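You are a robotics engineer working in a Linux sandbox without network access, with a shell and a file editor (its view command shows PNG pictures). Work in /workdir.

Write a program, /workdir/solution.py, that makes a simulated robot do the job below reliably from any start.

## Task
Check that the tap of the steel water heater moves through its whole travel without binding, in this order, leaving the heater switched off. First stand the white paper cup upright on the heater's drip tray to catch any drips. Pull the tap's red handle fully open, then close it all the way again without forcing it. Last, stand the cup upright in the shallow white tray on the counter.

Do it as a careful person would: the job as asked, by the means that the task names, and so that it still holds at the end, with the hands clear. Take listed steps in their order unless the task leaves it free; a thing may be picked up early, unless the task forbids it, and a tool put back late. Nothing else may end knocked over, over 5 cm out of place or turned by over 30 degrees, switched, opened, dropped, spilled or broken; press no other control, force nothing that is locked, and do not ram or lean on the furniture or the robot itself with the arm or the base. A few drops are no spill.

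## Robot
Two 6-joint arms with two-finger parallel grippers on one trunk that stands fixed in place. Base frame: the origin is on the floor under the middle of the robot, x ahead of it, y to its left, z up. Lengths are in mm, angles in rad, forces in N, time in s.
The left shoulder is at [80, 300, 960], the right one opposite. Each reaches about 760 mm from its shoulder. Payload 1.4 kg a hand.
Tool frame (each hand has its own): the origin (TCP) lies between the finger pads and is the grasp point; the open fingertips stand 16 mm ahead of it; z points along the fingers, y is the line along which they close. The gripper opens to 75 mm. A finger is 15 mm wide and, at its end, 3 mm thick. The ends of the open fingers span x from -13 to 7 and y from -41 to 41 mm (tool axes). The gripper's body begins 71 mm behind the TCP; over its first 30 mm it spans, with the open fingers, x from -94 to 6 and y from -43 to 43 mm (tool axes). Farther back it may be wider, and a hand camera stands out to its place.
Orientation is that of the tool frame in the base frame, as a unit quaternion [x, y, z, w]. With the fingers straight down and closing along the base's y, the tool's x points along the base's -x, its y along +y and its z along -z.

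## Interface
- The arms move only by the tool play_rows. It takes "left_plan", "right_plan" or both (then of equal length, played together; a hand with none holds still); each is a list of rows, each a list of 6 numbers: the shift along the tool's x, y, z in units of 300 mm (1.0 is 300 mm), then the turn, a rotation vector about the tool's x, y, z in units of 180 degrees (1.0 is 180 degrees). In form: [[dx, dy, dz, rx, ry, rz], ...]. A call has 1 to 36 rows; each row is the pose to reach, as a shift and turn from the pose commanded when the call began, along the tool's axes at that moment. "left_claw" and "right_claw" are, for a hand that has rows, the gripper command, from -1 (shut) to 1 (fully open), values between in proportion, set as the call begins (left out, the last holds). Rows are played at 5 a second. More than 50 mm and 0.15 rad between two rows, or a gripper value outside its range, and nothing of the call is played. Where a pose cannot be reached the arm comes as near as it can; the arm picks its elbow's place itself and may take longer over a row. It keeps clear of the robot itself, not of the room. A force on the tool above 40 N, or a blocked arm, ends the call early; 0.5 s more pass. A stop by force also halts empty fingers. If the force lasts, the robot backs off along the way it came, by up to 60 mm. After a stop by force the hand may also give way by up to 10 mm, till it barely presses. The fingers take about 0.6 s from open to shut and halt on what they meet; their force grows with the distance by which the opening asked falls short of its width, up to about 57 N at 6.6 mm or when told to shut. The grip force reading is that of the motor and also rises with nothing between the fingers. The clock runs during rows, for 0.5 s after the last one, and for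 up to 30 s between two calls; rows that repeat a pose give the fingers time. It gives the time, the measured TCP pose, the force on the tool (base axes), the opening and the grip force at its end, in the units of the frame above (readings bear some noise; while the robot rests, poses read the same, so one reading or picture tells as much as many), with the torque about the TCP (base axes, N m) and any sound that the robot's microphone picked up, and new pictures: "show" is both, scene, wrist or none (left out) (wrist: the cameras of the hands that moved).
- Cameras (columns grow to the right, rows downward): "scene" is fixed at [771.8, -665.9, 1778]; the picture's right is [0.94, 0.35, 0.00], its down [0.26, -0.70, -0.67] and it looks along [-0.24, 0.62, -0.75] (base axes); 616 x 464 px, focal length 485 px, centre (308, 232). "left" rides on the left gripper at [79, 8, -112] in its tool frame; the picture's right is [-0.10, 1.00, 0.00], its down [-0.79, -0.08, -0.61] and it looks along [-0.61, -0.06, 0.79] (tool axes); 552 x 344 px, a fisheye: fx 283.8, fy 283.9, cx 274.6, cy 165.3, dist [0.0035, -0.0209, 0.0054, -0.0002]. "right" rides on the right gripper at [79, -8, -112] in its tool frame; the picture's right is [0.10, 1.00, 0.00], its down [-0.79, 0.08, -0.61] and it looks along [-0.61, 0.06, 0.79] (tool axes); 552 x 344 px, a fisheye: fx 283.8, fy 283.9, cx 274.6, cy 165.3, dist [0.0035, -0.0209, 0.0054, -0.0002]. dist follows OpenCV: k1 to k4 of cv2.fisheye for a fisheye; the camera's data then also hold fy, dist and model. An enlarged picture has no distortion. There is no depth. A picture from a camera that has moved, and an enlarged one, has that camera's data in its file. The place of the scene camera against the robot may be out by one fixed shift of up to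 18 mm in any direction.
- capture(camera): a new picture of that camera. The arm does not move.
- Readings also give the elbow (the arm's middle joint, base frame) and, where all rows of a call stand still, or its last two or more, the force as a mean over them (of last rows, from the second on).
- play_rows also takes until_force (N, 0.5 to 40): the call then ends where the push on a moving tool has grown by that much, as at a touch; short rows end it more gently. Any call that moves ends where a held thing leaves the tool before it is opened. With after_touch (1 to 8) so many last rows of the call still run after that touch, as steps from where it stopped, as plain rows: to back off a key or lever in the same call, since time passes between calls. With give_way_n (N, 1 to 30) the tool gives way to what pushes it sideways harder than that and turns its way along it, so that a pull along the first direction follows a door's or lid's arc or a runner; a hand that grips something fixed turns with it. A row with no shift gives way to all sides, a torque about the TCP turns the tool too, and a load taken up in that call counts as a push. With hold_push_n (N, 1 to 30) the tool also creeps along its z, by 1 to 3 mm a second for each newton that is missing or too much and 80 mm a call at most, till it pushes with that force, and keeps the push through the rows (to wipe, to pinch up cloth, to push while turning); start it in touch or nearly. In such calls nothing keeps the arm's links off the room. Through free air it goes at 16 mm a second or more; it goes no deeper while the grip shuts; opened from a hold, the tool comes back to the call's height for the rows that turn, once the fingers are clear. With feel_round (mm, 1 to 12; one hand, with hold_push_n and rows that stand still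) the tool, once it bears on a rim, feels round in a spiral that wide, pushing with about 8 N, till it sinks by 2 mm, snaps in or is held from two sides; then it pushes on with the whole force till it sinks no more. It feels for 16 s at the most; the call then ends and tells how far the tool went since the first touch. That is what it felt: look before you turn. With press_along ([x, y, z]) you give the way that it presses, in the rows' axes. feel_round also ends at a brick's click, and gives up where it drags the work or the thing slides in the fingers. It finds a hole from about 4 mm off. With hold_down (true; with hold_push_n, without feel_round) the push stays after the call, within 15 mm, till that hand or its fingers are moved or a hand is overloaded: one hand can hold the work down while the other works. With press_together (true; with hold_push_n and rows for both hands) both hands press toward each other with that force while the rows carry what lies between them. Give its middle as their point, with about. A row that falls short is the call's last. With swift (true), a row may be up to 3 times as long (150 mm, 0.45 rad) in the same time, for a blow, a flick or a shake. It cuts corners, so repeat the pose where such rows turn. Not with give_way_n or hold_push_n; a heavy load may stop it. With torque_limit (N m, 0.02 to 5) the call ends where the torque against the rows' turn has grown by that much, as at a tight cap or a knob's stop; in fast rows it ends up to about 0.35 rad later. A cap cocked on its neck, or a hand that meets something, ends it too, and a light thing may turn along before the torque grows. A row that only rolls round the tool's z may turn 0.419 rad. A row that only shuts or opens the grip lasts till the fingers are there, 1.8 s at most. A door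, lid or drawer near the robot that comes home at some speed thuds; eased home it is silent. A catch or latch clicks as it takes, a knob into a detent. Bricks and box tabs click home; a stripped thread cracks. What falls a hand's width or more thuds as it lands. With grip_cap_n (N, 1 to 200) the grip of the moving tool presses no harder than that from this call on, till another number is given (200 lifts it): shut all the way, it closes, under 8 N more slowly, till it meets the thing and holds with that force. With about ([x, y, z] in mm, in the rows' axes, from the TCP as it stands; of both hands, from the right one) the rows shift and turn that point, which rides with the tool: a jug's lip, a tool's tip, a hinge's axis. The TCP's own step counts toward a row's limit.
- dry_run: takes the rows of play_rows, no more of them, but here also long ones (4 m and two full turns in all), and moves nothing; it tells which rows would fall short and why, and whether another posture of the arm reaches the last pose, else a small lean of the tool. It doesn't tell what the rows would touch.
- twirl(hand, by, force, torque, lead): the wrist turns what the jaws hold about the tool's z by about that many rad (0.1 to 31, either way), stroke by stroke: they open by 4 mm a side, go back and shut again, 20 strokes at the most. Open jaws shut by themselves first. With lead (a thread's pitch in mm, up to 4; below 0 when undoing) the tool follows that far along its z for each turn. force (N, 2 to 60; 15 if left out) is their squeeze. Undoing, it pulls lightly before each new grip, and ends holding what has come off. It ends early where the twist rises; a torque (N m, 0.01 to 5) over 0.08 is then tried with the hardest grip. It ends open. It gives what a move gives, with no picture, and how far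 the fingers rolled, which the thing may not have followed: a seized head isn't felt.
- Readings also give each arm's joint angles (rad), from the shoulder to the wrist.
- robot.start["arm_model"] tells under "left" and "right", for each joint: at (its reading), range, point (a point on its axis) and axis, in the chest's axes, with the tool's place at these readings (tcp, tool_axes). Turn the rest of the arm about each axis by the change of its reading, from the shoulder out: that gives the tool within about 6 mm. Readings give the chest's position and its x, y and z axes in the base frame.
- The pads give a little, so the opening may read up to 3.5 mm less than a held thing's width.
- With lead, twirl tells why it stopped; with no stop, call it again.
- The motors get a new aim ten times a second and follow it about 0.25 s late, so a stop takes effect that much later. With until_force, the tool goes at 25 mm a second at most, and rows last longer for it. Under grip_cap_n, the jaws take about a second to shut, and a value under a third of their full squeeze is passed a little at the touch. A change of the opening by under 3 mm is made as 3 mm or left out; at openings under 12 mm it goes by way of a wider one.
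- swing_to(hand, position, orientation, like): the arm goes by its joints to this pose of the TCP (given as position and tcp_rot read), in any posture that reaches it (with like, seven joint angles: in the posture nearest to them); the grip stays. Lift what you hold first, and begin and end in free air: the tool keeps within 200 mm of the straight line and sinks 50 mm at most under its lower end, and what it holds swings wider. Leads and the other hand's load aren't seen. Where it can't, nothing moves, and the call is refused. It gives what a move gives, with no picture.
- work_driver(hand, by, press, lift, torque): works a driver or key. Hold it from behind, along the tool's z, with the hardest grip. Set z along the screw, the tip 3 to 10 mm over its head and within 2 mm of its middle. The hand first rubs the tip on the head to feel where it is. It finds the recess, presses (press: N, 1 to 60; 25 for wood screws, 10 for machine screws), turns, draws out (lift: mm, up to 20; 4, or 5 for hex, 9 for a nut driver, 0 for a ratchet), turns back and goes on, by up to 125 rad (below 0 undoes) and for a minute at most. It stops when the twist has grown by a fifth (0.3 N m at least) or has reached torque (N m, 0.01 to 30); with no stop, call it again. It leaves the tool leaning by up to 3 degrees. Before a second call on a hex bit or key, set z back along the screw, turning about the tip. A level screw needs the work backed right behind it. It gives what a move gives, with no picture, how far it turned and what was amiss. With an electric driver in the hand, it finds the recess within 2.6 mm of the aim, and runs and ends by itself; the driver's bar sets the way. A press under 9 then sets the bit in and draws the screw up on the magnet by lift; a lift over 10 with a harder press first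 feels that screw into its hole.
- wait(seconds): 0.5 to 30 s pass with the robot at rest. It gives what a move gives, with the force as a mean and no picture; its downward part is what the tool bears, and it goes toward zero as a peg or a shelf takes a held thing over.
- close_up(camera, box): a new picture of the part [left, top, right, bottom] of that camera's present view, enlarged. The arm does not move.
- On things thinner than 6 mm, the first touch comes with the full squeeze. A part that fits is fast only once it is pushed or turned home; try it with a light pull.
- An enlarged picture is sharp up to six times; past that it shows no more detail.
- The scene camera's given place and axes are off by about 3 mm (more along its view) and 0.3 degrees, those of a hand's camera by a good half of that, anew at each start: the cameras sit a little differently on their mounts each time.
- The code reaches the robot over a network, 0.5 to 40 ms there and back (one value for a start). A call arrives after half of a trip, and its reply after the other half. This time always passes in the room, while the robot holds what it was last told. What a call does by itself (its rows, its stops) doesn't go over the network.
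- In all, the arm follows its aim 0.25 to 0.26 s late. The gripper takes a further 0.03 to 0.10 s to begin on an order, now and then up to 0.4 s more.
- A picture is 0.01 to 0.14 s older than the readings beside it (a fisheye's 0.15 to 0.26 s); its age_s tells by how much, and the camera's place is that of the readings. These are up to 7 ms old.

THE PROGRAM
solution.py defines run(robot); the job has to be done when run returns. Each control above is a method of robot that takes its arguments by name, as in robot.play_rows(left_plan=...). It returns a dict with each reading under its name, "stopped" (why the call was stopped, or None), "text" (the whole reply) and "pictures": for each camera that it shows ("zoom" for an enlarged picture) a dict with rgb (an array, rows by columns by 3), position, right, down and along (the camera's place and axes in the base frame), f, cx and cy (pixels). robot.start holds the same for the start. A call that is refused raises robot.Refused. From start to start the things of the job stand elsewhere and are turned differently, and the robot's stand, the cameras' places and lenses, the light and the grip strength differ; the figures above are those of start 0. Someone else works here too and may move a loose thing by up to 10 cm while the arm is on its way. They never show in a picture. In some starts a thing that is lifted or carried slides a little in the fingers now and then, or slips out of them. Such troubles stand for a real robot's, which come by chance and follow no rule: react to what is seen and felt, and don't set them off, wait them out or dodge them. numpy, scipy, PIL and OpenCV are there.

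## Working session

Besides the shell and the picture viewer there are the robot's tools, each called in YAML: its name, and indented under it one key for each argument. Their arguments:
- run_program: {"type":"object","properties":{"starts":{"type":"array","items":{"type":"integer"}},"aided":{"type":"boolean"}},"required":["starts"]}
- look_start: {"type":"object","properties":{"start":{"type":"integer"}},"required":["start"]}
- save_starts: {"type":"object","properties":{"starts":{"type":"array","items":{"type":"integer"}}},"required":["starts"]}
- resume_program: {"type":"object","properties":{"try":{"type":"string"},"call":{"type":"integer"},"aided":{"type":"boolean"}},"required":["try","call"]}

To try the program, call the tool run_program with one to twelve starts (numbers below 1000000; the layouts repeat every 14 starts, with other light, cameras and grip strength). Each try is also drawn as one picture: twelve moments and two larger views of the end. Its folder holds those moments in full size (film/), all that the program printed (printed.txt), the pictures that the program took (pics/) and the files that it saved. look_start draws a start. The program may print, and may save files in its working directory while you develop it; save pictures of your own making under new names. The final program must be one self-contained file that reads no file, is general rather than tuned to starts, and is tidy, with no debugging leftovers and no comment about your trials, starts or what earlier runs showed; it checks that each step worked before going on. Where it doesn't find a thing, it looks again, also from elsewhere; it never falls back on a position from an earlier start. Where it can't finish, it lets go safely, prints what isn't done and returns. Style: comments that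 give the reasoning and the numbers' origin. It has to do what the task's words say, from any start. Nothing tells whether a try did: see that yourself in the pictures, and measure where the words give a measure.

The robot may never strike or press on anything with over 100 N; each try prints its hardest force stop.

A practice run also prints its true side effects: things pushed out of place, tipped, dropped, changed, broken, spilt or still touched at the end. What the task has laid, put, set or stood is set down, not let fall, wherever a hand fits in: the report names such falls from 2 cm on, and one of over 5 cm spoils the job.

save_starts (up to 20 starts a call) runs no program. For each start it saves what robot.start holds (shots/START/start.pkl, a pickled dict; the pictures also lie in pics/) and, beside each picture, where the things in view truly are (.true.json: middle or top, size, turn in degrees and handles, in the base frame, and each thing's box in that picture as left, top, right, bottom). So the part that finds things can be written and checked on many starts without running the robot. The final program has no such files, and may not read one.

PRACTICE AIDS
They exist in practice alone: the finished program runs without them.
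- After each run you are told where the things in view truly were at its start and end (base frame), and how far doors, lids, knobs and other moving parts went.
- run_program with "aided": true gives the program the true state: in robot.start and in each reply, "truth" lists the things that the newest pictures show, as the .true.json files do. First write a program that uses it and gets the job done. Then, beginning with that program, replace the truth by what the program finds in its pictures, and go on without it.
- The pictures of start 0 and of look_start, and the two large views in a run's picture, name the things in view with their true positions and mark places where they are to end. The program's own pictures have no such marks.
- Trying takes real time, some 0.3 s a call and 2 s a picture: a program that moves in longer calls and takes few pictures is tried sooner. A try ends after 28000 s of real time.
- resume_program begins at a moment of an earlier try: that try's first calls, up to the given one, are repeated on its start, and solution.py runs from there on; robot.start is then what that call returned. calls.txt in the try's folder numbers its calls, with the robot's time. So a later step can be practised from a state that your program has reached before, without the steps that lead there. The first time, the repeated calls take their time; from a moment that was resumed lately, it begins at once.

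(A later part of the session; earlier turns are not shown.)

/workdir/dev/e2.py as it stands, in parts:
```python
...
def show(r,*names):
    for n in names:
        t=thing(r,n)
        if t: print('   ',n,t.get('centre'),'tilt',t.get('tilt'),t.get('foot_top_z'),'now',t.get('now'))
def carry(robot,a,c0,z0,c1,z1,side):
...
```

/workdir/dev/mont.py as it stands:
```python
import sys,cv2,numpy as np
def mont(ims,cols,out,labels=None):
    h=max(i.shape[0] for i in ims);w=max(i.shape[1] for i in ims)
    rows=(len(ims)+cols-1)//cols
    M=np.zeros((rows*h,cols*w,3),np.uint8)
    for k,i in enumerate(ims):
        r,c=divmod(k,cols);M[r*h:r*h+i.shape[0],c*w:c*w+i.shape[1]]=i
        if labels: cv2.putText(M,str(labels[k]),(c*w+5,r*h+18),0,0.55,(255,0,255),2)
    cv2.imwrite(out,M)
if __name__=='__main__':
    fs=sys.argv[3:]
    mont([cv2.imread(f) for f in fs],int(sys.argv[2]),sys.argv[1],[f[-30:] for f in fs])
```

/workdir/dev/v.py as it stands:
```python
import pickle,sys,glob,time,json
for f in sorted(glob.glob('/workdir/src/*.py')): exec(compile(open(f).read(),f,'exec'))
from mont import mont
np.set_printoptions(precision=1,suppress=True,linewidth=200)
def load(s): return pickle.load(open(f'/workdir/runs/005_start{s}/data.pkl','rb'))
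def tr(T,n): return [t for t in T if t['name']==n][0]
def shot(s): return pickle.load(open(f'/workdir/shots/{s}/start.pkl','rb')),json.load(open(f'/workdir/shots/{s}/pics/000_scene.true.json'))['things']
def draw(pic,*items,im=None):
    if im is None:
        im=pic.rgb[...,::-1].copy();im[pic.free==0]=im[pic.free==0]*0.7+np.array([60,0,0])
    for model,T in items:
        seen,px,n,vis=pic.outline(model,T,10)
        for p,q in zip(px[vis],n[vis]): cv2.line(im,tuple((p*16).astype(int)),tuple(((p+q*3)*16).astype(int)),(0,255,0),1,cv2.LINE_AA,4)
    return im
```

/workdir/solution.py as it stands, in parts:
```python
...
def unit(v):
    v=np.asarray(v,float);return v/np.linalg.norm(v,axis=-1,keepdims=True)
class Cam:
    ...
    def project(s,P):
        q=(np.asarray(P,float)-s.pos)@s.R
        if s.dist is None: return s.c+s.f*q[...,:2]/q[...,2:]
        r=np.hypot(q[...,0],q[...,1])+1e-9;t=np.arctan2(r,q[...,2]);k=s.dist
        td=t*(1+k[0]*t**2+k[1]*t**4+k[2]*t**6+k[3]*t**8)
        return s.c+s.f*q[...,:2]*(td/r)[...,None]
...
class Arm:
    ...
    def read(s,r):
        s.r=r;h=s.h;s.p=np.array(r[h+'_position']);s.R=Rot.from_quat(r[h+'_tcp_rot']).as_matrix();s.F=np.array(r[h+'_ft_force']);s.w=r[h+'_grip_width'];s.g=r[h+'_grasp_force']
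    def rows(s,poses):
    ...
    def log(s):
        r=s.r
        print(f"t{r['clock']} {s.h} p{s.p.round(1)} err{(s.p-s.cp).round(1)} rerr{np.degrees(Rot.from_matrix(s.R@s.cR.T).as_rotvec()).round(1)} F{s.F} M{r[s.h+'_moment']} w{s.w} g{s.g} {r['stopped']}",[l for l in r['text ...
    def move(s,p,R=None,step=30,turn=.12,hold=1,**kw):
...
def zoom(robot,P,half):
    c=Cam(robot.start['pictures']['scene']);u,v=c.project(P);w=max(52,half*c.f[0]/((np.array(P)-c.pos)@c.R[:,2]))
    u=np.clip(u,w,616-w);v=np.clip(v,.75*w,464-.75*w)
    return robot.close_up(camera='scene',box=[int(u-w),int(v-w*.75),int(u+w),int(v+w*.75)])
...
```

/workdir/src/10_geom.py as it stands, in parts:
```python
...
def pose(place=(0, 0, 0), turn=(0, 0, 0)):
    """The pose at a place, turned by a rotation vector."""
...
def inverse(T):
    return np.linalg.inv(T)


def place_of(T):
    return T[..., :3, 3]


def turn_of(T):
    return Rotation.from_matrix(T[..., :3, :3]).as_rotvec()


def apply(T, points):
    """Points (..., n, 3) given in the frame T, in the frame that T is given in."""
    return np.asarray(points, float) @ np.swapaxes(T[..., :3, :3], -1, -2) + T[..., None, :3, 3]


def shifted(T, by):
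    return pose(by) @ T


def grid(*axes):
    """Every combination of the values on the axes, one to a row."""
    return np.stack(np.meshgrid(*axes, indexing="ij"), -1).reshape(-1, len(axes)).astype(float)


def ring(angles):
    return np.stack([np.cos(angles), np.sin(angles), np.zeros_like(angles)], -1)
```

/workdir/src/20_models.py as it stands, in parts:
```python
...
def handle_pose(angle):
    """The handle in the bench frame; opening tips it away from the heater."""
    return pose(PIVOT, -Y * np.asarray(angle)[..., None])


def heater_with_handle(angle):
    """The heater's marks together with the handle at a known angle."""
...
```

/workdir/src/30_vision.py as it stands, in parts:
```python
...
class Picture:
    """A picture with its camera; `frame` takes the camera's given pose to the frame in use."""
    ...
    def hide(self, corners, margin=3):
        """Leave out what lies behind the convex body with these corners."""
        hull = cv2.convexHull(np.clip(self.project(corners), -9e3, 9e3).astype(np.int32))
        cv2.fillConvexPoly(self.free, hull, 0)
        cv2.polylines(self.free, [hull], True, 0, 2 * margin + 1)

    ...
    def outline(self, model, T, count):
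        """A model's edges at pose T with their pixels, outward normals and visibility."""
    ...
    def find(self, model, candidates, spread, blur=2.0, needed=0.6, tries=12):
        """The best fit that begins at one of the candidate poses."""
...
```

run_program:
  starts: [4,0,7]
  aided: true

```text
start 4: the program ran to its end; ended at 273 s after 154 calls; force stops 0; side effects: none; picture: runs/006_start4/film.png
truly, at the start (base frame, mm): paper cup middle [794.0, 363.0, 913.0], turned -97.0 degrees; hot water drip tray top [660.0, 20.0, 884.0], turned -90.0 degrees; hot water tap middle [700.0, 20.0, 1182.0], turned to 0.0 degrees (shut 0.0, open 60.0); tasting tray top [768.0, -323.0, 864.0], turned -16.0 degrees; tasting tray middle [768.0, -323.0, 875.0], turned -16.0 degrees; soy sauce pump plunger middle [696.0, 540.0, 1064.0], slid to -0.0 (shut 0.0, open 13.0); sauce cupboard door middle [479.0, -251.0, 471.0], turned to 0.0 degrees (shut 0.0, open 105.0); sauce dish middle [590.0, 700.0, 874.0], turned 180.0 degrees; tasting bowl middle [628.0, 397.0, 515.0], turned -87.0 degrees
truly, at the end (base frame, mm): paper cup middle [794.0, 363.0, 913.0], turned -97.0 degrees; hot water drip tray top [660.0, 20.0, 884.0], turned -90.0 degrees; hot water tap middle [700.0, 20.0, 1182.0], turned to 0.0 degrees (shut 0.0, open 60.0); tasting tray top [768.0, -323.0, 864.0], turned -16.0 degrees; tasting tray middle [768.0, -323.0, 875.0], turned -16.0 degrees; instant water heater power switch middle [747.0, -65.0, 1210.0], turned to 0.0 degrees (shut 0.0, open 90.0); soy sauce pump plunger middle [696.0, 540.0, 1064.0], slid to -0.0 (shut 0.0, open 13.0); sauce dish middle [590.0, 700.0, 874.0], turned 180.0 degrees; tasting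 bowl middle [628.0, 397.0, 515.0], turned -87.0 degrees
truly, parts that move: hot water tap turns from 0 (shut) to 60 (open) degrees: 0 at the start, 0 to 0 on the way, 0 at the end; soy sauce pump plunger slides from 0 (shut) to 13 (open) mm: -0 at the start, -0 to -0 on the way, -0 at the end; sauce cupboard door turns from 0 (shut) to 105 (open) degrees: 0 at the start, 0 to 0 on the way, 0 at the end; instant water heater power switch turns from 0 (shut) to 90 (open) degrees: 0 at the start, 0 to 0 on the way, 0 at the end
x 720
 step 20 ^ 13.9/-6.3 v -4.2/-3.4 ^  5.2/-6.1 v -7.0/-1.2 ^ -1.2/-5.9 v-14.1/-1.8 -17.8/-3.0
 step 8 ^ -4.0/-5.6 v-10.9/-5.0 ^  4.4/-6.5 v-13.4/-5.1 ^  2.6/-6.6 v -8.8/-5.6  -9.2/-5.6
 step 3 ^ -7.1/-5.3 v-11.7/-3.5 ^  7.7/-6.0 v-11.3/-3.8 ^ -0.3/-6.7 v -9.9/-3.6  -9.9/-3.6
 step 1.5 ^  2.5/-6.4 v -8.7/-3.1 ^  5.6/-6.8 v-10.0/-3.8 ^  2.3/-6.2 v -9.1/-3.2  -8.9/-3.2
 creep  -8.9/-3.2 -10.0/-3.1  -9.6/-2.8 -10.6/-2.7 -10.4/-3.3 -10.9/-3.2 -10.5/-3.1 -10.4/-3.9  -9.8/-3.7  -9.5/-4.4
 dither  -8.6/-3.7> -2.5/-2.9   3.1/-1.6> -8.2/-4.6 -11.0/-3.5> -5.2/-3.2   1.8/-3.7> -3.1/-4.7  -8.8/-4.3> -6.7/-4.1   0.3/-3.4>-12.8/-3.9 -12.2/-4.5> -0.9/-4.3   4.5/-4.6>-13.4/-4.4
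 loop -13.3 20.8 -18.4 16.9 -16.3 | -15.8 15.8 -2.4 -3.6 4.5 |
x 560
 step 20 ^ -2.8/-1.9 v -0.7/-5.1 ^ -9.3/-4.2 v  4.2/-3.4 ^ -7.1/-3.8 v  5.6/-3.9   5.6/-3.9
 step 8 ^ -5.7/-3.1 v  4.2/-3.8 ^ -7.9/-3.3 v  4.9/-3.9 ^ -4.4/-2.4 v  2.2/-4.9   2.2/-4.9
 step 3 ^-10.3/-4.3 v  3.5/-4.1 ^ -7.7/-3.9 v  2.6/-4.7 ^ -7.7/-3.8 v  2.1/-4.5   2.1/-4.5
 step 1.5 ^ -7.7/-3.8 v  3.5/-4.0 ^-10.9/-6.0 v  4.8/-4.3 ^ -7.9/-4.6 v  4.5/-4.0   4.4/-4.1
 creep   4.4/-4.1   4.8/-4.5   5.5/-4.6   5.8/-4.3   5.7/-4.6   5.1/-4.7   5.5/-4.6   6.0/-4.9   5.9/-3.9   7.0/-4.2
 dither   0.4/-4.0> -2.6/-4.7  -2.8/-4.3> -2.6/-4.6   2.0/-4.8> -0.6/-5.3  -8.5/-4.8> -2.7/-3.5   2.5/-4.0>  0.8/-4.4  -7.1/-5.2> -1.5/-3.3   0.8/-3.4>  0.4/-3.0  -5.0/-3.4> -2.1/-3.6
 loop 3.3 -1.6 -2.1 1.1 0.9 | 2.0 1.4 -3.8 0.6 0.6 |

start 0: the program ran to its end; ended at 272 s after 154 calls; force stops 0; side effects: none; picture: runs/006_start0/film.png
truly, at the start (base frame, mm): paper cup middle [511.0, 311.0, 913.0], turned 160.0 degrees; hot water drip tray top [660.0, 20.0, 884.0], turned -90.0 degrees; hot water tap middle [700.0, 20.0, 1182.0], turned to 0.0 degrees (shut 0.0, open 60.0); tasting tray top [603.0, -277.0, 864.0], turned 30.0 degrees; tasting tray middle [603.0, -277.0, 875.0], turned 30.0 degrees
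truly, at the end (base frame, mm): paper cup middle [511.0, 311.0, 913.0], turned 160.0 degrees; hot water drip tray top [660.0, 20.0, 884.0], turned -90.0 degrees; hot water tap middle [700.0, 20.0, 1182.0], turned to 0.0 degrees (shut 0.0, open 60.0); tasting tray top [603.0, -277.0, 864.0], turned 30.0 degrees; tasting tray middle [603.0, -277.0, 875.0], turned 30.0 degrees; instant water heater power switch middle [747.0, -65.0, 1210.0], turned to 0.0 degrees (shut 0.0, open 90.0)
truly, parts that move: hot water tap turns from 0 (shut) to 60 (open) degrees: 0 at the start, 0 to 0 on the way, 0 at the end; instant water heater power switch turns from 0 (shut) to 90 (open) degrees: 0 at the start, 0 to 0 on the way, 0 at the end
x 720
 step 20 ^  4.7/-5.2 v-11.6/-4.2 ^  6.2/-6.8 v -9.8/-5.4 ^  4.2/-6.7 v -6.2/-4.2  -6.3/-4.2
 step 8 ^  4.4/-5.7 v-11.0/-6.3 ^  1.9/-6.7 v-12.1/-6.3 ^  3.2/-6.2 v-12.8/-6.3 -12.6/-6.4
 step 3 ^  3.9/-5.8 v -9.9/-5.5 ^  4.3/-6.8 v -9.1/-5.6 ^  5.5/-5.3 v-10.5/-5.7 -10.4/-5.7
 step 1.5 ^  6.0/-6.4 v-10.4/-5.4 ^  3.7/-6.1 v-10.0/-5.2 ^  4.6/-6.7 v -9.7/-5.8  -9.7/-5.8
 creep  -9.7/-5.8  -9.8/-5.4 -10.0/-5.6 -10.5/-5.8  -8.3/-5.3 -11.0/-5.6  -9.8/-5.5 -10.4/-5.7  -8.1/-4.9  -8.6/-5.5
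 dither -11.8/-6.1> -3.1/-5.0   3.1/-5.5>  0.3/-6.0 -11.1/-5.6> -4.5/-5.6  -1.4/-5.4> -0.7/-5.6 -12.8/-6.5> -4.0/-5.9   0.9/-6.3> -8.8/-5.9 -10.9/-6.3> -8.4/-5.4   5.1/-5.9> -3.0/-6.1
 loop -10.2 16.1 -16.5 17.7 -18.4 | -10.1 13.5 7.1 -1.2 -1.1 |
x 560
 step 20 ^ -3.6/-5.4 v  4.4/-5.2 ^ -7.0/-4.9 v  4.3/-5.6 ^ -8.3/-5.7 v  3.1/-5.8   3.1/-5.8
 step 8 ^ -7.8/-5.5 v  4.4/-5.5 ^ -6.3/-4.8 v  4.3/-5.5 ^ -6.2/-4.7 v  4.1/-5.5   4.0/-5.5
 step 3 ^ -7.3/-5.0 v  3.9/-5.7 ^ -7.1/-5.1 v  3.9/-5.7 ^ -8.5/-5.9 v  3.3/-6.2   3.3/-6.2
 step 1.5 ^ -6.6/-5.0 v  3.7/-6.1 ^ -7.0/-5.3 v  3.6/-5.8 ^ -6.2/-5.3 v  3.9/-5.9   3.9/-5.9
 creep   3.9/-5.9   4.4/-6.2   4.5/-6.1   4.8/-6.4   6.3/-6.2   5.6/-6.0   6.3/-6.4   6.1/-5.5   7.0/-6.1   6.9/-6.5
 dither   2.7/-4.8> -1.5/-6.2  -5.3/-6.3> -2.4/-5.4   4.1/-5.3>  0.6/-6.2  -5.9/-6.0> -3.3/-5.4   2.7/-5.3>  1.2/-5.5  -6.1/-6.3> -0.9/-5.1   2.6/-5.0>  0.8/-5.0  -6.3/-6.2> -0.4/-4.6
 loop 3.1 -2.8 -0.8 -0.7 1.0 | 1.8 0.6 -2.3 -0.5 -0.2 |

start 7: the program ran to its end; ended at 271 s after 154 calls; force stops 0; side effects: none; picture: runs/006_start7/film.png
truly, at the start (base frame, mm): paper cup middle [548.0, 358.0, 913.0], turned 168.0 degrees; hot water drip tray top [660.0, 120.0, 884.0], turned -90.0 degrees; hot water tap middle [700.0, 120.0, 1182.0], turned to 0.0 degrees (shut 0.0, open 60.0); tasting tray top [582.0, -242.0, 864.0], turned -37.0 degrees; tasting tray middle [582.0, -242.0, 875.0], turned -37.0 degrees; sauce dish middle [590.0, 800.0, 874.0], turned 180.0 degrees; noodle boiler power switch middle [487.0, -635.0, 920.0], turned to 0.0 degrees (shut 0.0, open 90.0)
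truly, at the end (base frame, mm): paper cup middle [548.0, 358.0, 913.0], turned 168.0 degrees; hot water drip tray top [660.0, 120.0, 884.0], turned -90.0 degrees; hot water tap middle [700.0, 120.0, 1182.0], turned to 0.0 degrees (shut 0.0, open 60.0); tasting tray top [582.0, -242.0, 864.0], turned -37.0 degrees; tasting tray middle [582.0, -242.0, 875.0], turned -37.0 degrees; sauce dish middle [590.0, 800.0, 874.0], turned 180.0 degrees; instant water heater power switch middle [747.0, 35.0, 1210.0], turned to 0.0 degrees (shut 0.0, open 90.0); noodle boiler left basket lift middle [734.0, -630.0, 1199.0], slid to 0.0 (shut 0.0, open 165.0); soy sauce pump plunger middle [696.0, 640.0, 1064.0], slid to -0.0 (shut 0.0, open 13.0)
truly, parts that move: hot water tap turns from 0 (shut) to 60 (open) degrees: 0 at the start, 0 to 0 on the way, 0 at the end; noodle boiler power switch turns from 0 (shut) to 90 (open) degrees: 0 at the start, 0 to 0 on the way, 0 at the end; instant water heater power switch turns from 0 (shut) to 90 (open) degrees: 0 at the start, 0 to 0 on the way, 0 at the end; noodle boiler left basket lift slides from 0 (shut) to 165 (open) mm: 0 at the start, 0 to 0 on the way, 0 at the end; soy sauce pump plunger slides from 0 (shut) to 13 (open) mm: -0 at the start, -0 to -0 on the way, -0 at the end
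x 720
 step 20 ^ -3.8/-5.5 v-13.3/-4.2 ^ 10.8/-6.8 v-15.4/-3.5 ^ 12.4/-6.7 v-16.5/-2.7 -16.5/-2.7
 step 8 ^  6.1/-5.4 v -9.8/-4.2 ^  8.1/-5.7 v -7.3/-4.6 ^  4.4/-4.9 v-11.0/-4.8 -11.0/-4.8
 step 3 ^  4.5/-3.7 v-10.6/-4.4 ^  1.2/-4.4 v-10.5/-4.1 ^  2.6/-4.1 v -8.9/-2.5  -8.9/-2.5
 step 1.5 ^  2.3/-5.2 v-11.7/-4.0 ^  7.1/-5.6 v-10.9/-3.7 ^  4.5/-5.5 v-10.1/-4.0 -10.9/-4.1
 creep -10.9/-4.1  -9.9/-3.3  -9.9/-3.4 -10.8/-3.7 -12.4/-3.8 -11.2/-5.0 -10.3/-4.3  -9.5/-4.6 -10.3/-4.3  -9.7/-4.4
 dither -14.4/-4.0> -9.4/-3.8  -8.5/-4.6> -5.4/-4.6 -12.1/-4.8> -7.3/-4.7  -6.1/-4.7> -4.1/-5.3 -12.4/-3.5>-10.3/-4.4  -9.8/-3.9>-11.2/-4.1 -12.6/-4.7> -6.9/-3.8  -5.8/-4.6> -5.9/-5.4
 loop -11.6 14.2 -15.5 6.4 -1.4 | -14.4 8.9 3.6 3.2 2.0 |
x 560
 step 20 ^ -6.3/-3.4 v  1.7/-4.7 ^ -7.5/-3.7 v  3.2/-4.4 ^-11.4/-4.8 v  0.3/-5.1   0.2/-5.1
 step 8 ^-11.7/-4.5 v -1.0/-5.7 ^-13.5/-6.9 v  3.3/-4.8 ^ -5.5/-3.8 v  2.4/-4.3   2.4/-4.3
 step 3 ^ -9.0/-3.3 v  1.3/-4.7 ^ -8.8/-4.0 v  1.0/-4.7 ^ -8.7/-3.3 v  3.6/-4.0   3.6/-4.0
 step 1.5 ^-10.3/-4.6 v  1.2/-4.6 ^ -9.1/-3.7 v  2.5/-4.5 ^ -8.6/-4.9 v  1.7/-4.8   1.8/-4.8
 creep   1.8/-4.8   2.0/-4.1   1.5/-4.1   2.1/-4.6   2.9/-4.4   3.0/-3.8   1.7/-4.1   2.7/-4.0   3.6/-4.2   3.2/-3.3
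 dither  -4.2/-3.9> -6.9/-4.6 -11.5/-5.8> -6.4/-4.6  -2.0/-3.9> -4.5/-3.9  -6.6/-3.1> -8.6/-4.9  -0.1/-3.6> -0.3/-2.9  -9.2/-4.3> -6.2/-4.6   1.1/-3.2> -3.1/-4.6  -9.2/-4.7> -8.9/-5.4
 loop -3.4 0.0 0.4 0.6 0.6 | -1.1 -1.5 -2.0 -0.6 -0.6 |
```

```bash
cd /workdir
cat > src/40_arm.py <<'E'


# ----------------------------------------------------------------------------
# The arms
# ----------------------------------------------------------------------------

FULL_OPENING = 75.0
ROW_TIME = 0.2
# The hand's unread tilt comes from the wrist's joints, which cross near this tool point.
WRIST = np.array([-44.0, 0.0, -220.0])
HAND_CAMERA = np.array([79.0, 0.0, -112.0])
BODY = grid([7, -94], [-44, 44], [-64, -100])


class Setback(Exception):
    """A step didn't work this time; it may be tried again."""


def finger_corners(side, opening):
    """A finger is a triangular plate: 15 x 3 mm at its end, 100 x 22 mm at its root."""
    return np.vstack([grid([8, -8], [-1, 4], [17]), grid([8, -94], [-1, 23], [-62])]
                     ) * [1, side, 1] + Y * side * opening / 2


def hand_points(opening):
    """Points all over the hand, close enough together that the spout can't pass between."""
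    shares = np.linspace(0, 1, 6)[:, None, None]
    fingers = [finger_corners(side, opening) for side in (-1, 1)]
    return np.vstack([*((f[:4] + (f[4:] - f[:4]) * shares).reshape(-1, 3) for f in fingers),
                      grid(np.linspace(7, -94, 6), np.linspace(-44, 44, 6), [-71]),
                      grid([-10, -130], [-35, 35], [-140, -230]),
                      HAND_CAMERA + grid([-15, 15], [-21, 21], [-15, 15])])


def hand_pose(place, heading, pitch):
    """A hand with level jaws that points along a heading, `pitch` below the horizontal."""
    return (pose(place, Z * np.asarray(heading)[..., None])
            @ pose(turn=Y * (np.pi / 2 + np.asarray(pitch)[..., None])))


def between(a, b, share):
    """The pose a share of the way from a to b."""
    return shifted(a @ pose(turn=turn_of(inverse(a) @ b) * share),
                   (place_of(b) - place_of(a)) * share)


class Arm:
    """One arm.  It keeps three poses apart: `aim` (commanded) and `read` (by the motors),
    both in the base frame, and `hand`, where the cameras say it is in the bench frame."""

    def __init__(self, robot, side):
        self.robot, self.side = robot, side
        self.take(robot.start)
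        self.aim = self.home = self.read
        self.frame, self.bend = np.eye(4), np.eye(4)
        model = robot.start["arm_model"][side]
        column, shoulder, _, elbow, wrist, fifth, sixth = np.array(model["point"])
        last_axis = np.array(model["axis"][6])
        crossing = sixth + last_axis * ((fifth - sixth) @ last_axis)
        self.column = np.array([*column[:2], shoulder[2]]) + robot.start["chest position"]
        self.crossing = np.array(model["tool_axes"]) @ (crossing - model["tcp"])
        self.links = np.linalg.norm([(shoulder - column) * [1, 1, 0], elbow - shoulder,
                                     wrist - elbow, crossing - wrist], axis=1)
        self.crook = model["at"][3] - np.arccos(unit(elbow - shoulder) @ unit(wrist - elbow))
        self.wrist_range = np.diff(model["range"][4:]).ravel() / 2

    def take(self, reply):
        turn = Rotation.from_quat(reply[self.side + "_tcp_rot"]).as_rotvec()
        self.read = pose(reply[self.side + "_position"], turn)
        self.elbow = np.array(reply[self.side + "_elbow"])
        self.force = np.array(reply[self.side + "_ft_force"])
        self.opening = reply[self.side + "_grip_width"]

    @property
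    def hand(self):
        return self.frame @ self.read @ self.bend

    @property
    def shoulder(self):
        return apply(self.frame, [self.column])[0]

    def reading_for(self, hand):
        return inverse(self.frame) @ hand @ inverse(self.bend)

    def heading_to(self, place):
        way = place - self.shoulder
        return np.arctan2(way[1], way[0])

    def correct(self, hand, axes=(1, 1, 1)):
        """Take `hand` as the true pose (its place along the given axes only).  The tilt is
        put down to the wrist and the rest to a shift, which also holds in nearby postures."""
        self.bend = pose(WRIST, turn_of(inverse(self.frame @ self.read) @ hand)) @ pose(-WRIST)
        self.frame = shifted(self.frame, (place_of(hand) - place_of(self.hand)) * axes)

    def posture(self, hands):
        """For hand poses: the reach to spare in mm, and the three wrist angles as shares
        of their range.  All links up to the fifth joint lie in one upright plane."""
        offset, upper, fore, neck = self.links
        tool = self.reading_for(hands)
        x, y, z = np.moveaxis(apply(tool, [self.crossing])[..., 0, :] - self.column, -1, 0)
        axes = pose(turn=-Z * np.arctan2(y, x)[..., None]) @ tool
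        slant = np.arctan2(axes[..., 0, 2], axes[..., 2, 2]) % (2 * np.pi)
        out, up = np.hypot(x, y) - offset - neck * np.sin(slant), z - neck * np.cos(slant)
        span = np.hypot(out, up)
        forearm = np.arctan2(out, up) + np.arccos(
            np.clip((fore ** 2 + span ** 2 - upper ** 2) / (2 * fore * span), -1, 1))
        angles = np.stack([slant - forearm - self.crook, np.arcsin(np.clip(axes[..., 1, 2], -1, 1)),
                           np.arctan2(axes[..., 1, 0], axes[..., 1, 1])], -1)
        return upper + fore - span, np.abs(angles) / self.wrist_range

    def reaches(self, hands, spare=4):
        to_spare, wrist = self.posture(hands)
        return (to_spare > spare) & (wrist.max(-1) < 0.96)

    def play(self, aims, **options):
        for first in range(0, len(aims), 36):
            part = np.array(aims[first:first + 36])
            steps = inverse(self.aim) @ part
            rows = np.hstack([place_of(steps) / 300, turn_of(steps) / np.pi])
            reply = self.robot.play_rows(**{self.side + "_plan": rows.tolist()}, **options)
            self.take(reply)
            cut_short = reply["stopped"] or "out of reach" in reply["text"]
            self.aim = self.read if cut_short else part[-1]
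            if reply["stopped"]:
                raise Setback(f"the {self.side} arm was stopped: {reply['stopped']}")

    def steer(self, aims, speed):
        """Move the aim through poses at a speed in mm/s; a radian counts as 300 mm."""
        rows = [self.aim]
        for aim in aims:
            step = inverse(rows[-1]) @ aim
            length = max(np.linalg.norm(place_of(step)), 300 * np.linalg.norm(turn_of(step)))
            count = int(length / (speed * ROW_TIME)) + 1
            rows += [between(rows[-1], aim, (i + 1) / count) for i in range(count)]
        # Two rows of rest, as pictures are up to 0.26 s older than their readings.
        self.play(rows[1:] + rows[-1:] * 2)

    def go(self, *hands, speed=160):
        """Travel through hand poses; friction leaves the hand about 10 mm off."""
        self.steer([self.reading_for(hand) for hand in hands], speed)

    def nudge(self, hand, speed=30):
        """Move the aim by what separates the hand from a pose, so that its lag drops out."""
        wanted = self.reading_for(hand)
        turned = self.aim @ pose(turn=turn_of(inverse(self.read) @ wanted))
        self.steer([shifted(turned, place_of(wanted) - place_of(self.read))], speed)

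    def ease(self, hand):
        """Arrive within about 2 mm.  The lag jumps by up to 15 mm where a joint reverses but
        is steady in slow motion one way, so the way is cut into stages that never turn back."""
        start = self.hand
        length = np.linalg.norm(place_of(hand) - place_of(start))
        for rest in (20, 7, 0):
            if length > rest + 5 or rest == 0:
                self.nudge(between(hand, start, rest / max(length, 1)), 50 if rest == 20 else 25)

    def set_jaws(self, opening, squeeze=None):
        """Under a cap on the squeeze the jaws take over a second."""
        options = {self.side + "_claw": 2 * opening / FULL_OPENING - 1}
        if squeeze:
            options["grip_cap_n"] = squeeze
        self.play([self.aim] * (8 if squeeze else 3), **options)

    def picture(self, wide=False):
        """What the hand's camera sees past the hand: all of it, or its sharper middle."""
        if wide:
            data = self.robot.capture(camera=self.side)["pictures"][self.side]
        else:
            height, width = self.robot.start["pictures"][self.side]["rgb"].shape[:2]
            box = [(width - height) // 2, 0, (width + height) // 2, height]
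            data = self.robot.close_up(camera=self.side, box=box)["pictures"]["zoom"]
        picture = Picture(data, self.hand @ inverse(self.read))
        for corners in (finger_corners(-1, self.opening), finger_corners(1, self.opening), BODY):
            picture.hide(apply(self.hand, corners))
        return picture

    def hide_in(self, picture):
        """Leave this arm out of another camera's picture; its links are about 70 mm thick."""
        joints = [self.shoulder, apply(self.frame, [self.elbow])[0],
                  *apply(self.hand, [WRIST - 30 * X, [WRIST[0], 0, -100]])]
        for link in zip(joints, joints[1:]):
            picture.hide(np.vstack([end + grid(*[[-30, 30]] * 3) for end in link]))
        for side in (-1, 1):
            picture.hide(apply(self.hand, finger_corners(side, self.opening)))
E
cat > src/50_plan.py <<'E'


# ----------------------------------------------------------------------------
# Choosing hand poses
# ----------------------------------------------------------------------------

CUP_OPENING, TAP_OPENING = 34.0, 50.0
TAP_TRAVEL = 60 * DEG
TAP_RADIUS = 76.0  # the handle is held near its end, where it takes the least force

# What the hand has to keep off, as lower and upper corners of boxes.
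FIXTURES = np.array([
    [(-260, -2000, -500), (600, 2000, 0)],                                         # counter
    [(DRIP_FRAME[0], DRIP_FRAME[2], 0), (DRIP_FRAME[1], DRIP_FRAME[3], DRIP_TOP)],  # drip tray
    [(HEATER_FRONT, -HEATER_HALF, 0), (HEATER_BACK, HEATER_HALF, HEATER_TOP)],      # heater
    [SPOUT - (12, 11, 0), (HEATER_FRONT, 11, PIVOT[2] - 10)],                       # spout
    [(30, -105, 330), (HEATER_FRONT, -65, 370)],                                    # power knob
])


def clearance(hands, opening):
    """How near the hand comes to the fixtures, in mm."""
    points = apply(hands, hand_points(opening))[..., None, :]
    outside = np.maximum(np.maximum(FIXTURES[:, 0] - points, points - FIXTURES[:, 1]), 0)
    return np.linalg.norm(outside, axis=-1).min((-1, -2))


def strain(arm, hands, opening):
    """How awkward hand poses are: 0 for a straight wrist with 25 mm of room all round."""
    room = clearance(hands, opening)
    cost = 10 * arm.posture(hands)[1][..., 1] ** 2 + (np.maximum(25 - room, 0) / 8) ** 2
    return np.where(arm.reaches(hands) & (room > 4), cost, np.inf)


def rim_grip(side, pitch):
    """The hand in the cup's frame.  The cup is wider than the jaws and too far off for a
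    hand that points down, so the hand comes at a slant and pinches the wall at the cup's
    left (side 1) or right (-1), leaning with the wall.  The pads bridge a chord of the wall,
    so their middle lies 4 mm inside it; the inner finger has to clear the rim 36 mm back."""
    lean = np.arctan2(CUP_RIM - CUP_FOOT, CUP_HEIGHT)
    depth = min(7.0, 36 * np.tan(pitch) - 11)
    return pose((3, side * (CUP_RIM - 4), -depth), -X * side * lean) @ hand_pose((0, 0, 0), 0, pitch)


def off_rim(hands, cup):
    """Where the way onto the rim begins: the fingertips are then 15 mm clear of it."""
    return shifted(hands, 27 * cup[:3, 2] - 20 * hands[..., :3, 2])


def best_hand(arm, cup, grip):
    """Of all the ways round the cup's axis to have this grip, the easiest: (strain, hand)."""
    hands = cup @ pose(turn=Z * np.arange(0, 360, 4)[:, None] * DEG) @ grip
    hands = hands[arm.reaches(hands) & arm.reaches(shifted(hands, 12 * Z), 0)]
    if not len(hands):
        return np.inf, None
    cost = np.maximum(strain(arm, hands, CUP_OPENING), strain(arm, off_rim(hands, cup), CUP_OPENING))
    return cost.min(), hands[np.argmin(cost)]


def tap_hand(arm, angle):
    """The hand on the handle.  Its jaws close along the tap's axis as nearly as the arm's
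    reach allows, so that the handle can swivel between the pads."""
    handle = handle_pose(angle)
    ways = grid(np.arange(-30, 31, 2), np.arange(-24, 1, 2)) * DEG
    hands = hand_pose(apply(handle, [Z * TAP_RADIUS]), *ways.T)
    hands[:, :3, 1] = unit(np.cross(handle[:3, 2], hands[:, :3, 2]))
    hands[:, :3, 0] = np.cross(hands[:, :3, 1], hands[:, :3, 2])
    cost = (((ways - [0, -angle / 3]) / (10 * DEG)) ** 2).sum(1)
    cost += (np.maximum(20 - clearance(hands, TAP_OPENING), 0) / 5) ** 2
    # Pushing the tap shut needs some reach beyond the handle.
    cost += (np.maximum(20 - arm.posture(hands)[0], 0) / 5) ** 2
    return hands[np.argmin(cost)]
E
cat > src/60_job.py <<'E'


# ----------------------------------------------------------------------------
# The job
# ----------------------------------------------------------------------------

CUP_SQUEEZE = 10.0
SEEN = 0.5


def around(place, across, step, up=0, up_step=1):
    """Upright poses on a grid round a place."""
    line = np.arange(-(across // step), across // step + 1) * step
    return pose(place + grid(line, line, np.arange(-(up // up_step), up // up_step + 1) * up_step))


def inside(span, places, margin=0.0):
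    x, y = places[..., 0], places[..., 1]
    return ((x > span[0] - margin) & (x < span[1] + margin)
            & (y > span[2] - margin) & (y < span[3] + margin))


HEATER_FOOT = (HEATER_FRONT, HEATER_BACK, -HEATER_HALF, HEATER_HALF)


class Job:
    def __init__(self, robot):
        self.robot = robot
        self.arms = [Arm(robot, side) for side in ("left", "right")]
        self.scene_frame = np.eye(4)
        self.tap_angle = 0.0
        self.tray = None

    def scene(self, place=None, size=None):
        if place is None:
            data = self.robot.capture(camera="scene")["pictures"]["scene"]
        else:
            whole = Picture(self.robot.start["pictures"]["scene"], self.scene_frame)
            share = size * whole.focal[1] / np.linalg.norm(place - place_of(whole.pose)) / whole.size[1]
            half = whole.size / 2 * np.clip(share, 1 / 6, 0.9)
            middle = np.clip(whole.project(place), half, whole.size - half)
            box = [int(v) for v in (*(middle - half), *(middle + half))]
            data = self.robot.close_up(camera="scene", box=box)["pictures"]["zoom"]
        picture = Picture(data, self.scene_frame)
        for arm in self.arms:
            arm.hide_in(picture)
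        return picture

    def nearest_arm(self, place):
        return min(self.arms, key=lambda arm: np.linalg.norm(place - arm.shoulder))

    def find_heater(self):
        model = heater_with_handle(0.0)
        ways = grid(np.arange(450, 950, 8), np.arange(-450, 450, 8), [COUNTER_HEIGHT], np.arange(-30, 31, 10) * DEG)
        rough = self.scene().find(model, pose(ways[:, :3], Z * ways[:, 3:]), [20, 20, 12, .005, .005, .1], needed=0.4)
        fit = self.scene(apply(rough.pose, [PIVOT - 30 * Z])[0], 580).find(
            model, rough.pose @ around(0, 12, 4, 12, 4), [20, 20, 12, .005, .005, .05], needed=0.4)
        self.scene_frame = inverse(fit.pose)
        for arm in self.arms:
            arm.frame = self.scene_frame

    def find_tray(self):
        ways = grid(np.arange(-220, 260, 10), np.arange(-650, 650, 10), [0], np.arange(0, 180, 6) * DEG)
        ways = ways[~inside(DRIP_FRAME, ways, 80) & ~inside(HEATER_FOOT, ways, 80)]
        spread = [20, 20, 2, .003, .003, .1]
        rough = self.scene().find(tray_model, pose(ways[:, :3], Z * ways[:, 3:]), spread)
        fit = self.scene(place_of(rough.pose), 420).find(tray_model, rough.pose @ around(0, 24, 3), spread)
        self.tray = fit.pose

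    def ground(self, places):
        height = np.where(inside(DRIP_FRAME, places), DRIP_TOP, 0.0)
        if self.tray is not None:
            in_tray = (np.abs(apply(inverse(self.tray), places)[..., :2]) < TRAY_HALF).all(-1)
            height = np.where(in_tray.reshape(height.shape), TRAY_FLOOR, height)
        return height

    def standing(self, places):
        places = np.array(places, float)
        places[..., 2] = self.ground(places) + CUP_HEIGHT
        return pose(places)

    def ready_pose(self, arm):
        return arm.frame @ hand_pose(arm.column + [330, 0, 150], 0, 45 * DEG)

    def look_pose(self, arm, place, back, up, pitch):
        heading = arm.heading_to(place)
        hands = hand_pose(place + Z * up - ring(heading) * np.arange(back, 600, 10)[:, None], heading, pitch)
        return hands[np.argmax(arm.reaches(hands, 10))]

    def sight_heater(self, arm, doubt=9):
        picture = arm.picture()
        swing = np.arange(-doubt, doubt + 0.1, 0.75) * DEG
        errors = grid([0], [0], [-25, 0, 25], swing, swing, np.array([-4, 0, 4]) * DEG)
        candidates = picture.pose @ pose(errors[:, :3], errors[:, 3:]) @ inverse(picture.pose)
        fit = picture.find(heater_with_handle(self.tap_angle), candidates, [20, 20, 20, .06, .06, .06], 3.0, 0.25, 20)
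        if fit.score < SEEN:
            raise Setback("the hand's camera doesn't find the heater")
        arm.correct(inverse(fit.pose) @ arm.hand)
        picture.pose = inverse(fit.pose) @ picture.pose
        return picture

    def sight_drip_tray(self, arm):
        arm.go(self.look_pose(arm, SPOUT * [1, 1, 0], 190, 205, 54 * DEG))
        arm.set_jaws(FULL_OPENING)
        return self.sight_heater(arm)

    def find_cup(self):
        places = grid(np.arange(-260, 300, 5), np.arange(-650, 700, 5), [0])
        everywhere = self.standing(places[~inside(HEATER_FOOT, places, 30)])
        spread = [20, 20, 2, .005, .005, 0]
        rough = self.scene().find(cup_model, everywhere, spread)
        fit = self.scene(place_of(rough.pose) - 50 * Z, 260).find(cup_model, around(place_of(rough.pose), 15, 3), [20, 20, 5, .005, .005, 0])
        if fit.score > SEEN:
            return self.standing(place_of(fit.pose))
        for arm in self.arms:
            arm.go(self.ready_pose(arm))
            self.sight_drip_tray(arm)
            arm.go(arm.frame @ hand_pose(arm.column + [330, 0, 160], 0, 57 * DEG))
            fit = arm.picture(wide=True).find(cup_model, everywhere, [20, 20, 10, .03, .03, 0])
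            if fit.score > SEEN:
                return self.standing(place_of(fit.pose))
        raise Setback("the cup is not to be seen")

    def sight_cup(self, arm, cup, across, step, up):
        fit = arm.picture().find(cup_model, around(place_of(cup), across, step, up, step), [15, 15, 15, .05, .05, 0], 3.0, 0.35, 20)
        if fit.score < SEEN:
            raise Setback("the cup is not where it was")
        in_hand = inverse(arm.hand) @ fit.pose
        level = pose(place_of(self.standing(place_of(fit.pose))), np.cross(fit.pose[:3, 2], Z)) @ pose(-place_of(fit.pose))
        arm.correct(level @ arm.hand, Z)
        return pose(place_of(arm.hand @ in_hand))

    def sight_grip(self, arm, grip):
        """The hand in the frame of the cup that it holds."""
        ways = grid(*[np.arange(-6, 7, 3)] * 3, [-8 * DEG, 0, 8 * DEG], np.arange(-24, 25, 4) * DEG, [-8 * DEG, 0, 8 * DEG])
        candidates = arm.hand @ pose(ways[:, :3], ways[:, 3:]) @ inverse(grip)
        fit = arm.picture().find(cup_model, candidates, [10, 10, 10, .1, .1, 0], 3.0, 0.3, 20)
        if fit.score < 0.4:
            raise Setback("the cup is not in the hand")
        return inverse(fit.pose) @ arm.hand

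    def choose_grip(self, arm, cup, goal):
        options = []
        for side in (-1, 1):
            for pitch in np.arange(34, 5, -2):
                grip = rim_grip(side, pitch * DEG)
                cost = best_hand(arm, cup, grip)[0] + best_hand(arm, goal, grip)[0]
                options.append((cost + (34 - pitch) / 3 + 1.5 * (side * cup[1, 3] > 100), grip))
        cost, grip = min(options, key=lambda option: option[0])
        if np.isinf(cost):
            raise Setback("the cup is out of reach")
        return grip

    def pick(self, arm, cup, goal):
        arm.go(self.look_pose(arm, place_of(cup), 130, 90, 40 * DEG))
        cup = self.sight_cup(arm, cup, 120, 6, 24)
        grip = self.choose_grip(arm, cup, goal)
        hand = best_hand(arm, cup, grip)[1]
        arm.set_jaws(CUP_OPENING)
        arm.go(shifted(off_rim(hand, cup), 10 * Z - 25 * hand[:3, 2]), speed=100)
        seen = self.sight_cup(arm, cup, 24, 3, 15)
        hand = shifted(hand, place_of(seen) - place_of(cup))
        arm.nudge(off_rim(hand, seen), 50)
        arm.ease(hand)
        arm.set_jaws(0, CUP_SQUEEZE)
        arm.nudge(shifted(arm.hand, 15 * Z - 10 * hand[:3, 2]))
        return self.sight_grip(arm, grip)

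    def carry(self, arm, grip, goal, height):
        hand = best_hand(arm, goal, grip)[1]
        ahead = unit(hand[:3, 2] * [1, 1, 0])
        here = place_of(arm.hand @ inverse(grip))
        back = unit(arm.hand[:3, 2] * [1, 1, 0])
        stops = [here - 10 * back, here - back * max(10, (here[0] + 110) / back[0]), place_of(goal) - 75 * ahead, place_of(goal) - 12 * ahead]
        for i, stop in enumerate(stops):
            over = pose([*stop[:2], height + CUP_HEIGHT])
            arm.nudge(best_hand(arm, over, grip)[1] if i < 2 else shifted(hand, place_of(over) - place_of(goal)), 80)

    def set_down(self, arm, grip, goal):
        grip = self.sight_grip(arm, grip)
        hand = best_hand(arm, goal, grip)[1]
        arm.ease(shifted(hand, 3 * Z))
        stalled = 0
        for _ in range(6):
            before = arm.hand[2, 3]
            arm.nudge(shifted(arm.hand, -4 * Z), 20)
            stalled = stalled + 1 if before - arm.hand[2, 3] < 1.6 else 0
            if stalled == 2:
                break
        arm.set_jaws(CUP_OPENING - 6)
        away = off_rim(arm.hand, goal)
        arm.nudge(shifted(away, 8 * Z), 40)
        arm.go(shifted(away, 10 * Z - 70 * hand[:3, 2]), speed=100)

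    def hand_angle(self, arm):
        x, _, z = place_of(arm.hand) - PIVOT
        return np.arctan2(-x, z)

    def read_tap(self):
        fit = self.scene(PIVOT + [-30, 0, 50], 200).find(handle_model, handle_pose(np.arange(-6, 70, 1.0) * DEG), [1, 1, 1, .003, .1, 0], needed=0.5)
        self.tap_angle = -turn_of(fit.pose)[1]

    def turn_tap(self, arm, goal, squeeze=15):
        way = np.sign(goal - self.tap_angle)
        hand = tap_hand(arm, self.tap_angle)
        back = -unit(hand[:3, 2] * [1, 1, 0])
        arm.set_jaws(TAP_OPENING)
        arm.go(shifted(hand, 75 * back))
        self.sight_heater(arm, 4.5)
        arm.ease(hand)
        arm.set_jaws(0, squeeze)
        stalled = 0
        for _ in range(30):
            before = self.hand_angle(arm)
            step = (8 if way * (goal - before) > 12 * DEG else 4) * DEG
            arm.nudge(tap_hand(arm, before + way * step))
            stalled = stalled + 1 if way * (self.hand_angle(arm) - before) < 0.25 * step else 0
            if way * (goal - self.hand_angle(arm)) < (8 if stalled >= 2 else -6) * DEG:
                break
        arm.steer([arm.read], 60)
        arm.set_jaws(TAP_OPENING)
        arm.go(shifted(arm.hand, -70 * unit(arm.hand[:3, 2] * [1, 1, 0])), speed=80)
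        arm.go(self.look_pose(arm, PIVOT, 200, 70, 10 * DEG))
        self.read_tap()

    def park(self, arm):
        arm.go(self.ready_pose(arm))
        arm.steer([arm.home], 160)

    def run(self):
        self.find_heater()
        self.find_tray()
        self.read_tap()
        cup = self.find_cup()
        arm = self.nearest_arm(place_of(cup))
        arm.go(self.ready_pose(arm))
        self.sight_drip_tray(arm)
        goal = self.standing(SPOUT - 6 * X)
        grip = self.pick(arm, cup, goal)
        self.carry(arm, grip, goal, DRIP_TOP + 18)
        self.set_down(arm, grip, goal)
        arm.go(self.look_pose(arm, PIVOT, 200, 70, 10 * DEG))
        arm.set_jaws(FULL_OPENING)
        self.sight_heater(arm)
        self.turn_tap(arm, TAP_TRAVEL)
        self.turn_tap(arm, 0)
        self.park(arm)
        arm = self.nearest_arm(place_of(self.tray))
        cup = self.find_cup()
        self.find_tray()
        arm.go(self.ready_pose(arm))
        self.sight_drip_tray(arm)
        goal = self.standing(place_of(self.tray))
        grip = self.pick(arm, cup, goal)
        self.carry(arm, grip, goal, TRAY_RIM + 16)
        self.set_down(arm, grip, goal)
        self.park(arm)
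        self.find_cup()


def run(robot):
    Job(robot).run()
E
cat > dev/trace.py <<'E'


# ---- dev trace (not in the final program) ----
import sys as _sys, time as _time, pickle as _pickle
np.set_printoptions(precision=1,suppress=True,linewidth=200)
_LOG=open('log.txt','w');_N=[0];_TR={}
def _log(*a): print(*a,file=_LOG,flush=True)
def _who(skip=2):
    f=_sys._getframe(skip);n=[]
    while f and len(n)<3:
        if f.f_code.co_name not in('steer','play','run','_run','<lambda>','<module>','_run_code','run_path','_run_module_code'): n.append(f.f_code.co_name)
        f=f.f_back
    return '<'.join(n)
def _v(a): return '['+' '.join('%.0f'%x for x in a)+']'
def _truth(r):
    o=''
    for t in r.get('truth',[]) or []:
        if t['name']=='paper cup': s='CUP%s t%s z%s'%(_v(t['centre']),t['tilt'],'%.0f'%(t['foot_top_z'][0]-860))
        elif t['name']=='hot water tap': s='TAP %s'%t['now']
        elif t['name']=='tasting tray' and 'top' in t: s='TRAY%s %s'%(_v(t['top']),t['yaw'])
        else: continue
        if _TR.get(t['name'])!=s: o+=' '+s
        _TR[t['name']]=s
    return o
class _R:
    def __init__(s,r): s._r=r;s.start=r.start;s.Refused=r.Refused;s.n=0;s.last=None;s.t=''
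    def __getattr__(s,k):
        def f(**kw):
            s.n+=1;r=getattr(s._r,k)(**kw);s.last=r;s.t+=_truth(r);r.pop('truth',None);return r
        return f
_play=Arm.play
def _p(s,aims,**o):
    try: _play(s,aims,**o)
    finally:
        r=s.robot.last;ex=[l for l in r['text'].split('\n') if not l.startswith(('left_','right_','chest','clock','left joints','right joints'))]
        z=s.hand[:3,2]
        _log('#%d %.0fs %s %s h%s y%.0f p%.0f lag%s%s F%s w%.1f g%.0f%s'%(s.robot.n,r.get('clock',0),s.side[0],_who(),_v(place_of(s.hand)),np.arctan2(z[1],z[0])/DEG,-np.arcsin(z[2])/DEG,_v(place_of(s.read)-place_of(s.aim)),_v(turn_of(inverse(s.aim)@s.read)/DEG),_v(s.force),s.opening,r.get(s.side+'_grasp_force',0),s.robot.t),*ex);s.robot.t=''
Arm.play=_p
_find=Picture.find
def _f(s,model,cands,*a,**k):
    t=_time.process_time();fit=_find(s,model,cands,*a,**k);_N[0]+=1
    im=s.rgb[...,::-1].copy();im[s.free==0]=im[s.free==0]*0.7+np.array([50,0,0])
    seen,px,n,vis=s.outline(model,fit.pose,10)
    for p,q in zip(px[vis],n[vis]): cv2.line(im,tuple((p*16).astype(int)),tuple(((p+q*4)*16).astype(int)),(0,255,0),1,cv2.LINE_AA,4)
    cv2.putText(im,'%s %.2f'%(_who(),fit.score),(5,im.shape[0]-8),0,.45,(0,255,255),1);cv2.imwrite('f%02d.jpg'%_N[0],im)
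    g=s.gradients;s.gradients={};_pickle.dump((s.__dict__,fit.pose,fit.score,model.__name__,_who(),cands[len(cands)//2]),open('f%02d.pkl'%_N[0],'wb'));s.gradients=g
    _log('  f%02d FIT %s %s %.2f'%(_N[0],model.__name__,_who(),fit.score),place_of(fit.pose),'axis',fit.pose[:2,2]/DEG,'turn',turn_of(fit.pose)/DEG,'%.1fs'%(_time.process_time()-t));return fit
Picture.find=_f
_si=Setback.__init__
def _s(s,*a): _si(s,*a);_log('  SETBACK',_who(),*a)
Setback.__init__=_s
_run=run
def run(robot):
    r=_R(robot);_log(_truth(robot.start),[t['pivot'] for t in robot.start.get('truth',[]) if t['name']=='hot water tap']);_run(r)
E
cat > build.sh <<'E'
#!/bin/sh
cd /workdir; cat src/*.py > solution.py; [ "$1" = dev ] && cat dev/trace.py $2 >> solution.py; python3 -m py_compile solution.py; rm -rf __pycache__; wc -l solution.py
E
chmod +x build.sh; ./build.sh dev; cd dev; python3 -c "
from v import *
class R: start=shot(0)[0]
a=Arm(R,'left');print(a.links,a.crossing,a.crook,a.wrist_range,a.posture(a.hand),a.posture(hand_pose([611.4,287.1,1051.4],0,45*DEG)))
"
```

```text
901 solution.py
[ 20.  264.  252.2  74. ] [ -44.     0.  -166.3] 0.2402977942079989 [1.5 1.5 2.1] (np.float64(197.32682522167102), array([0.6, 0. , 0. ])) (np.float64(26.357296436544004), array([0.6, 0. , 0. ]))
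```

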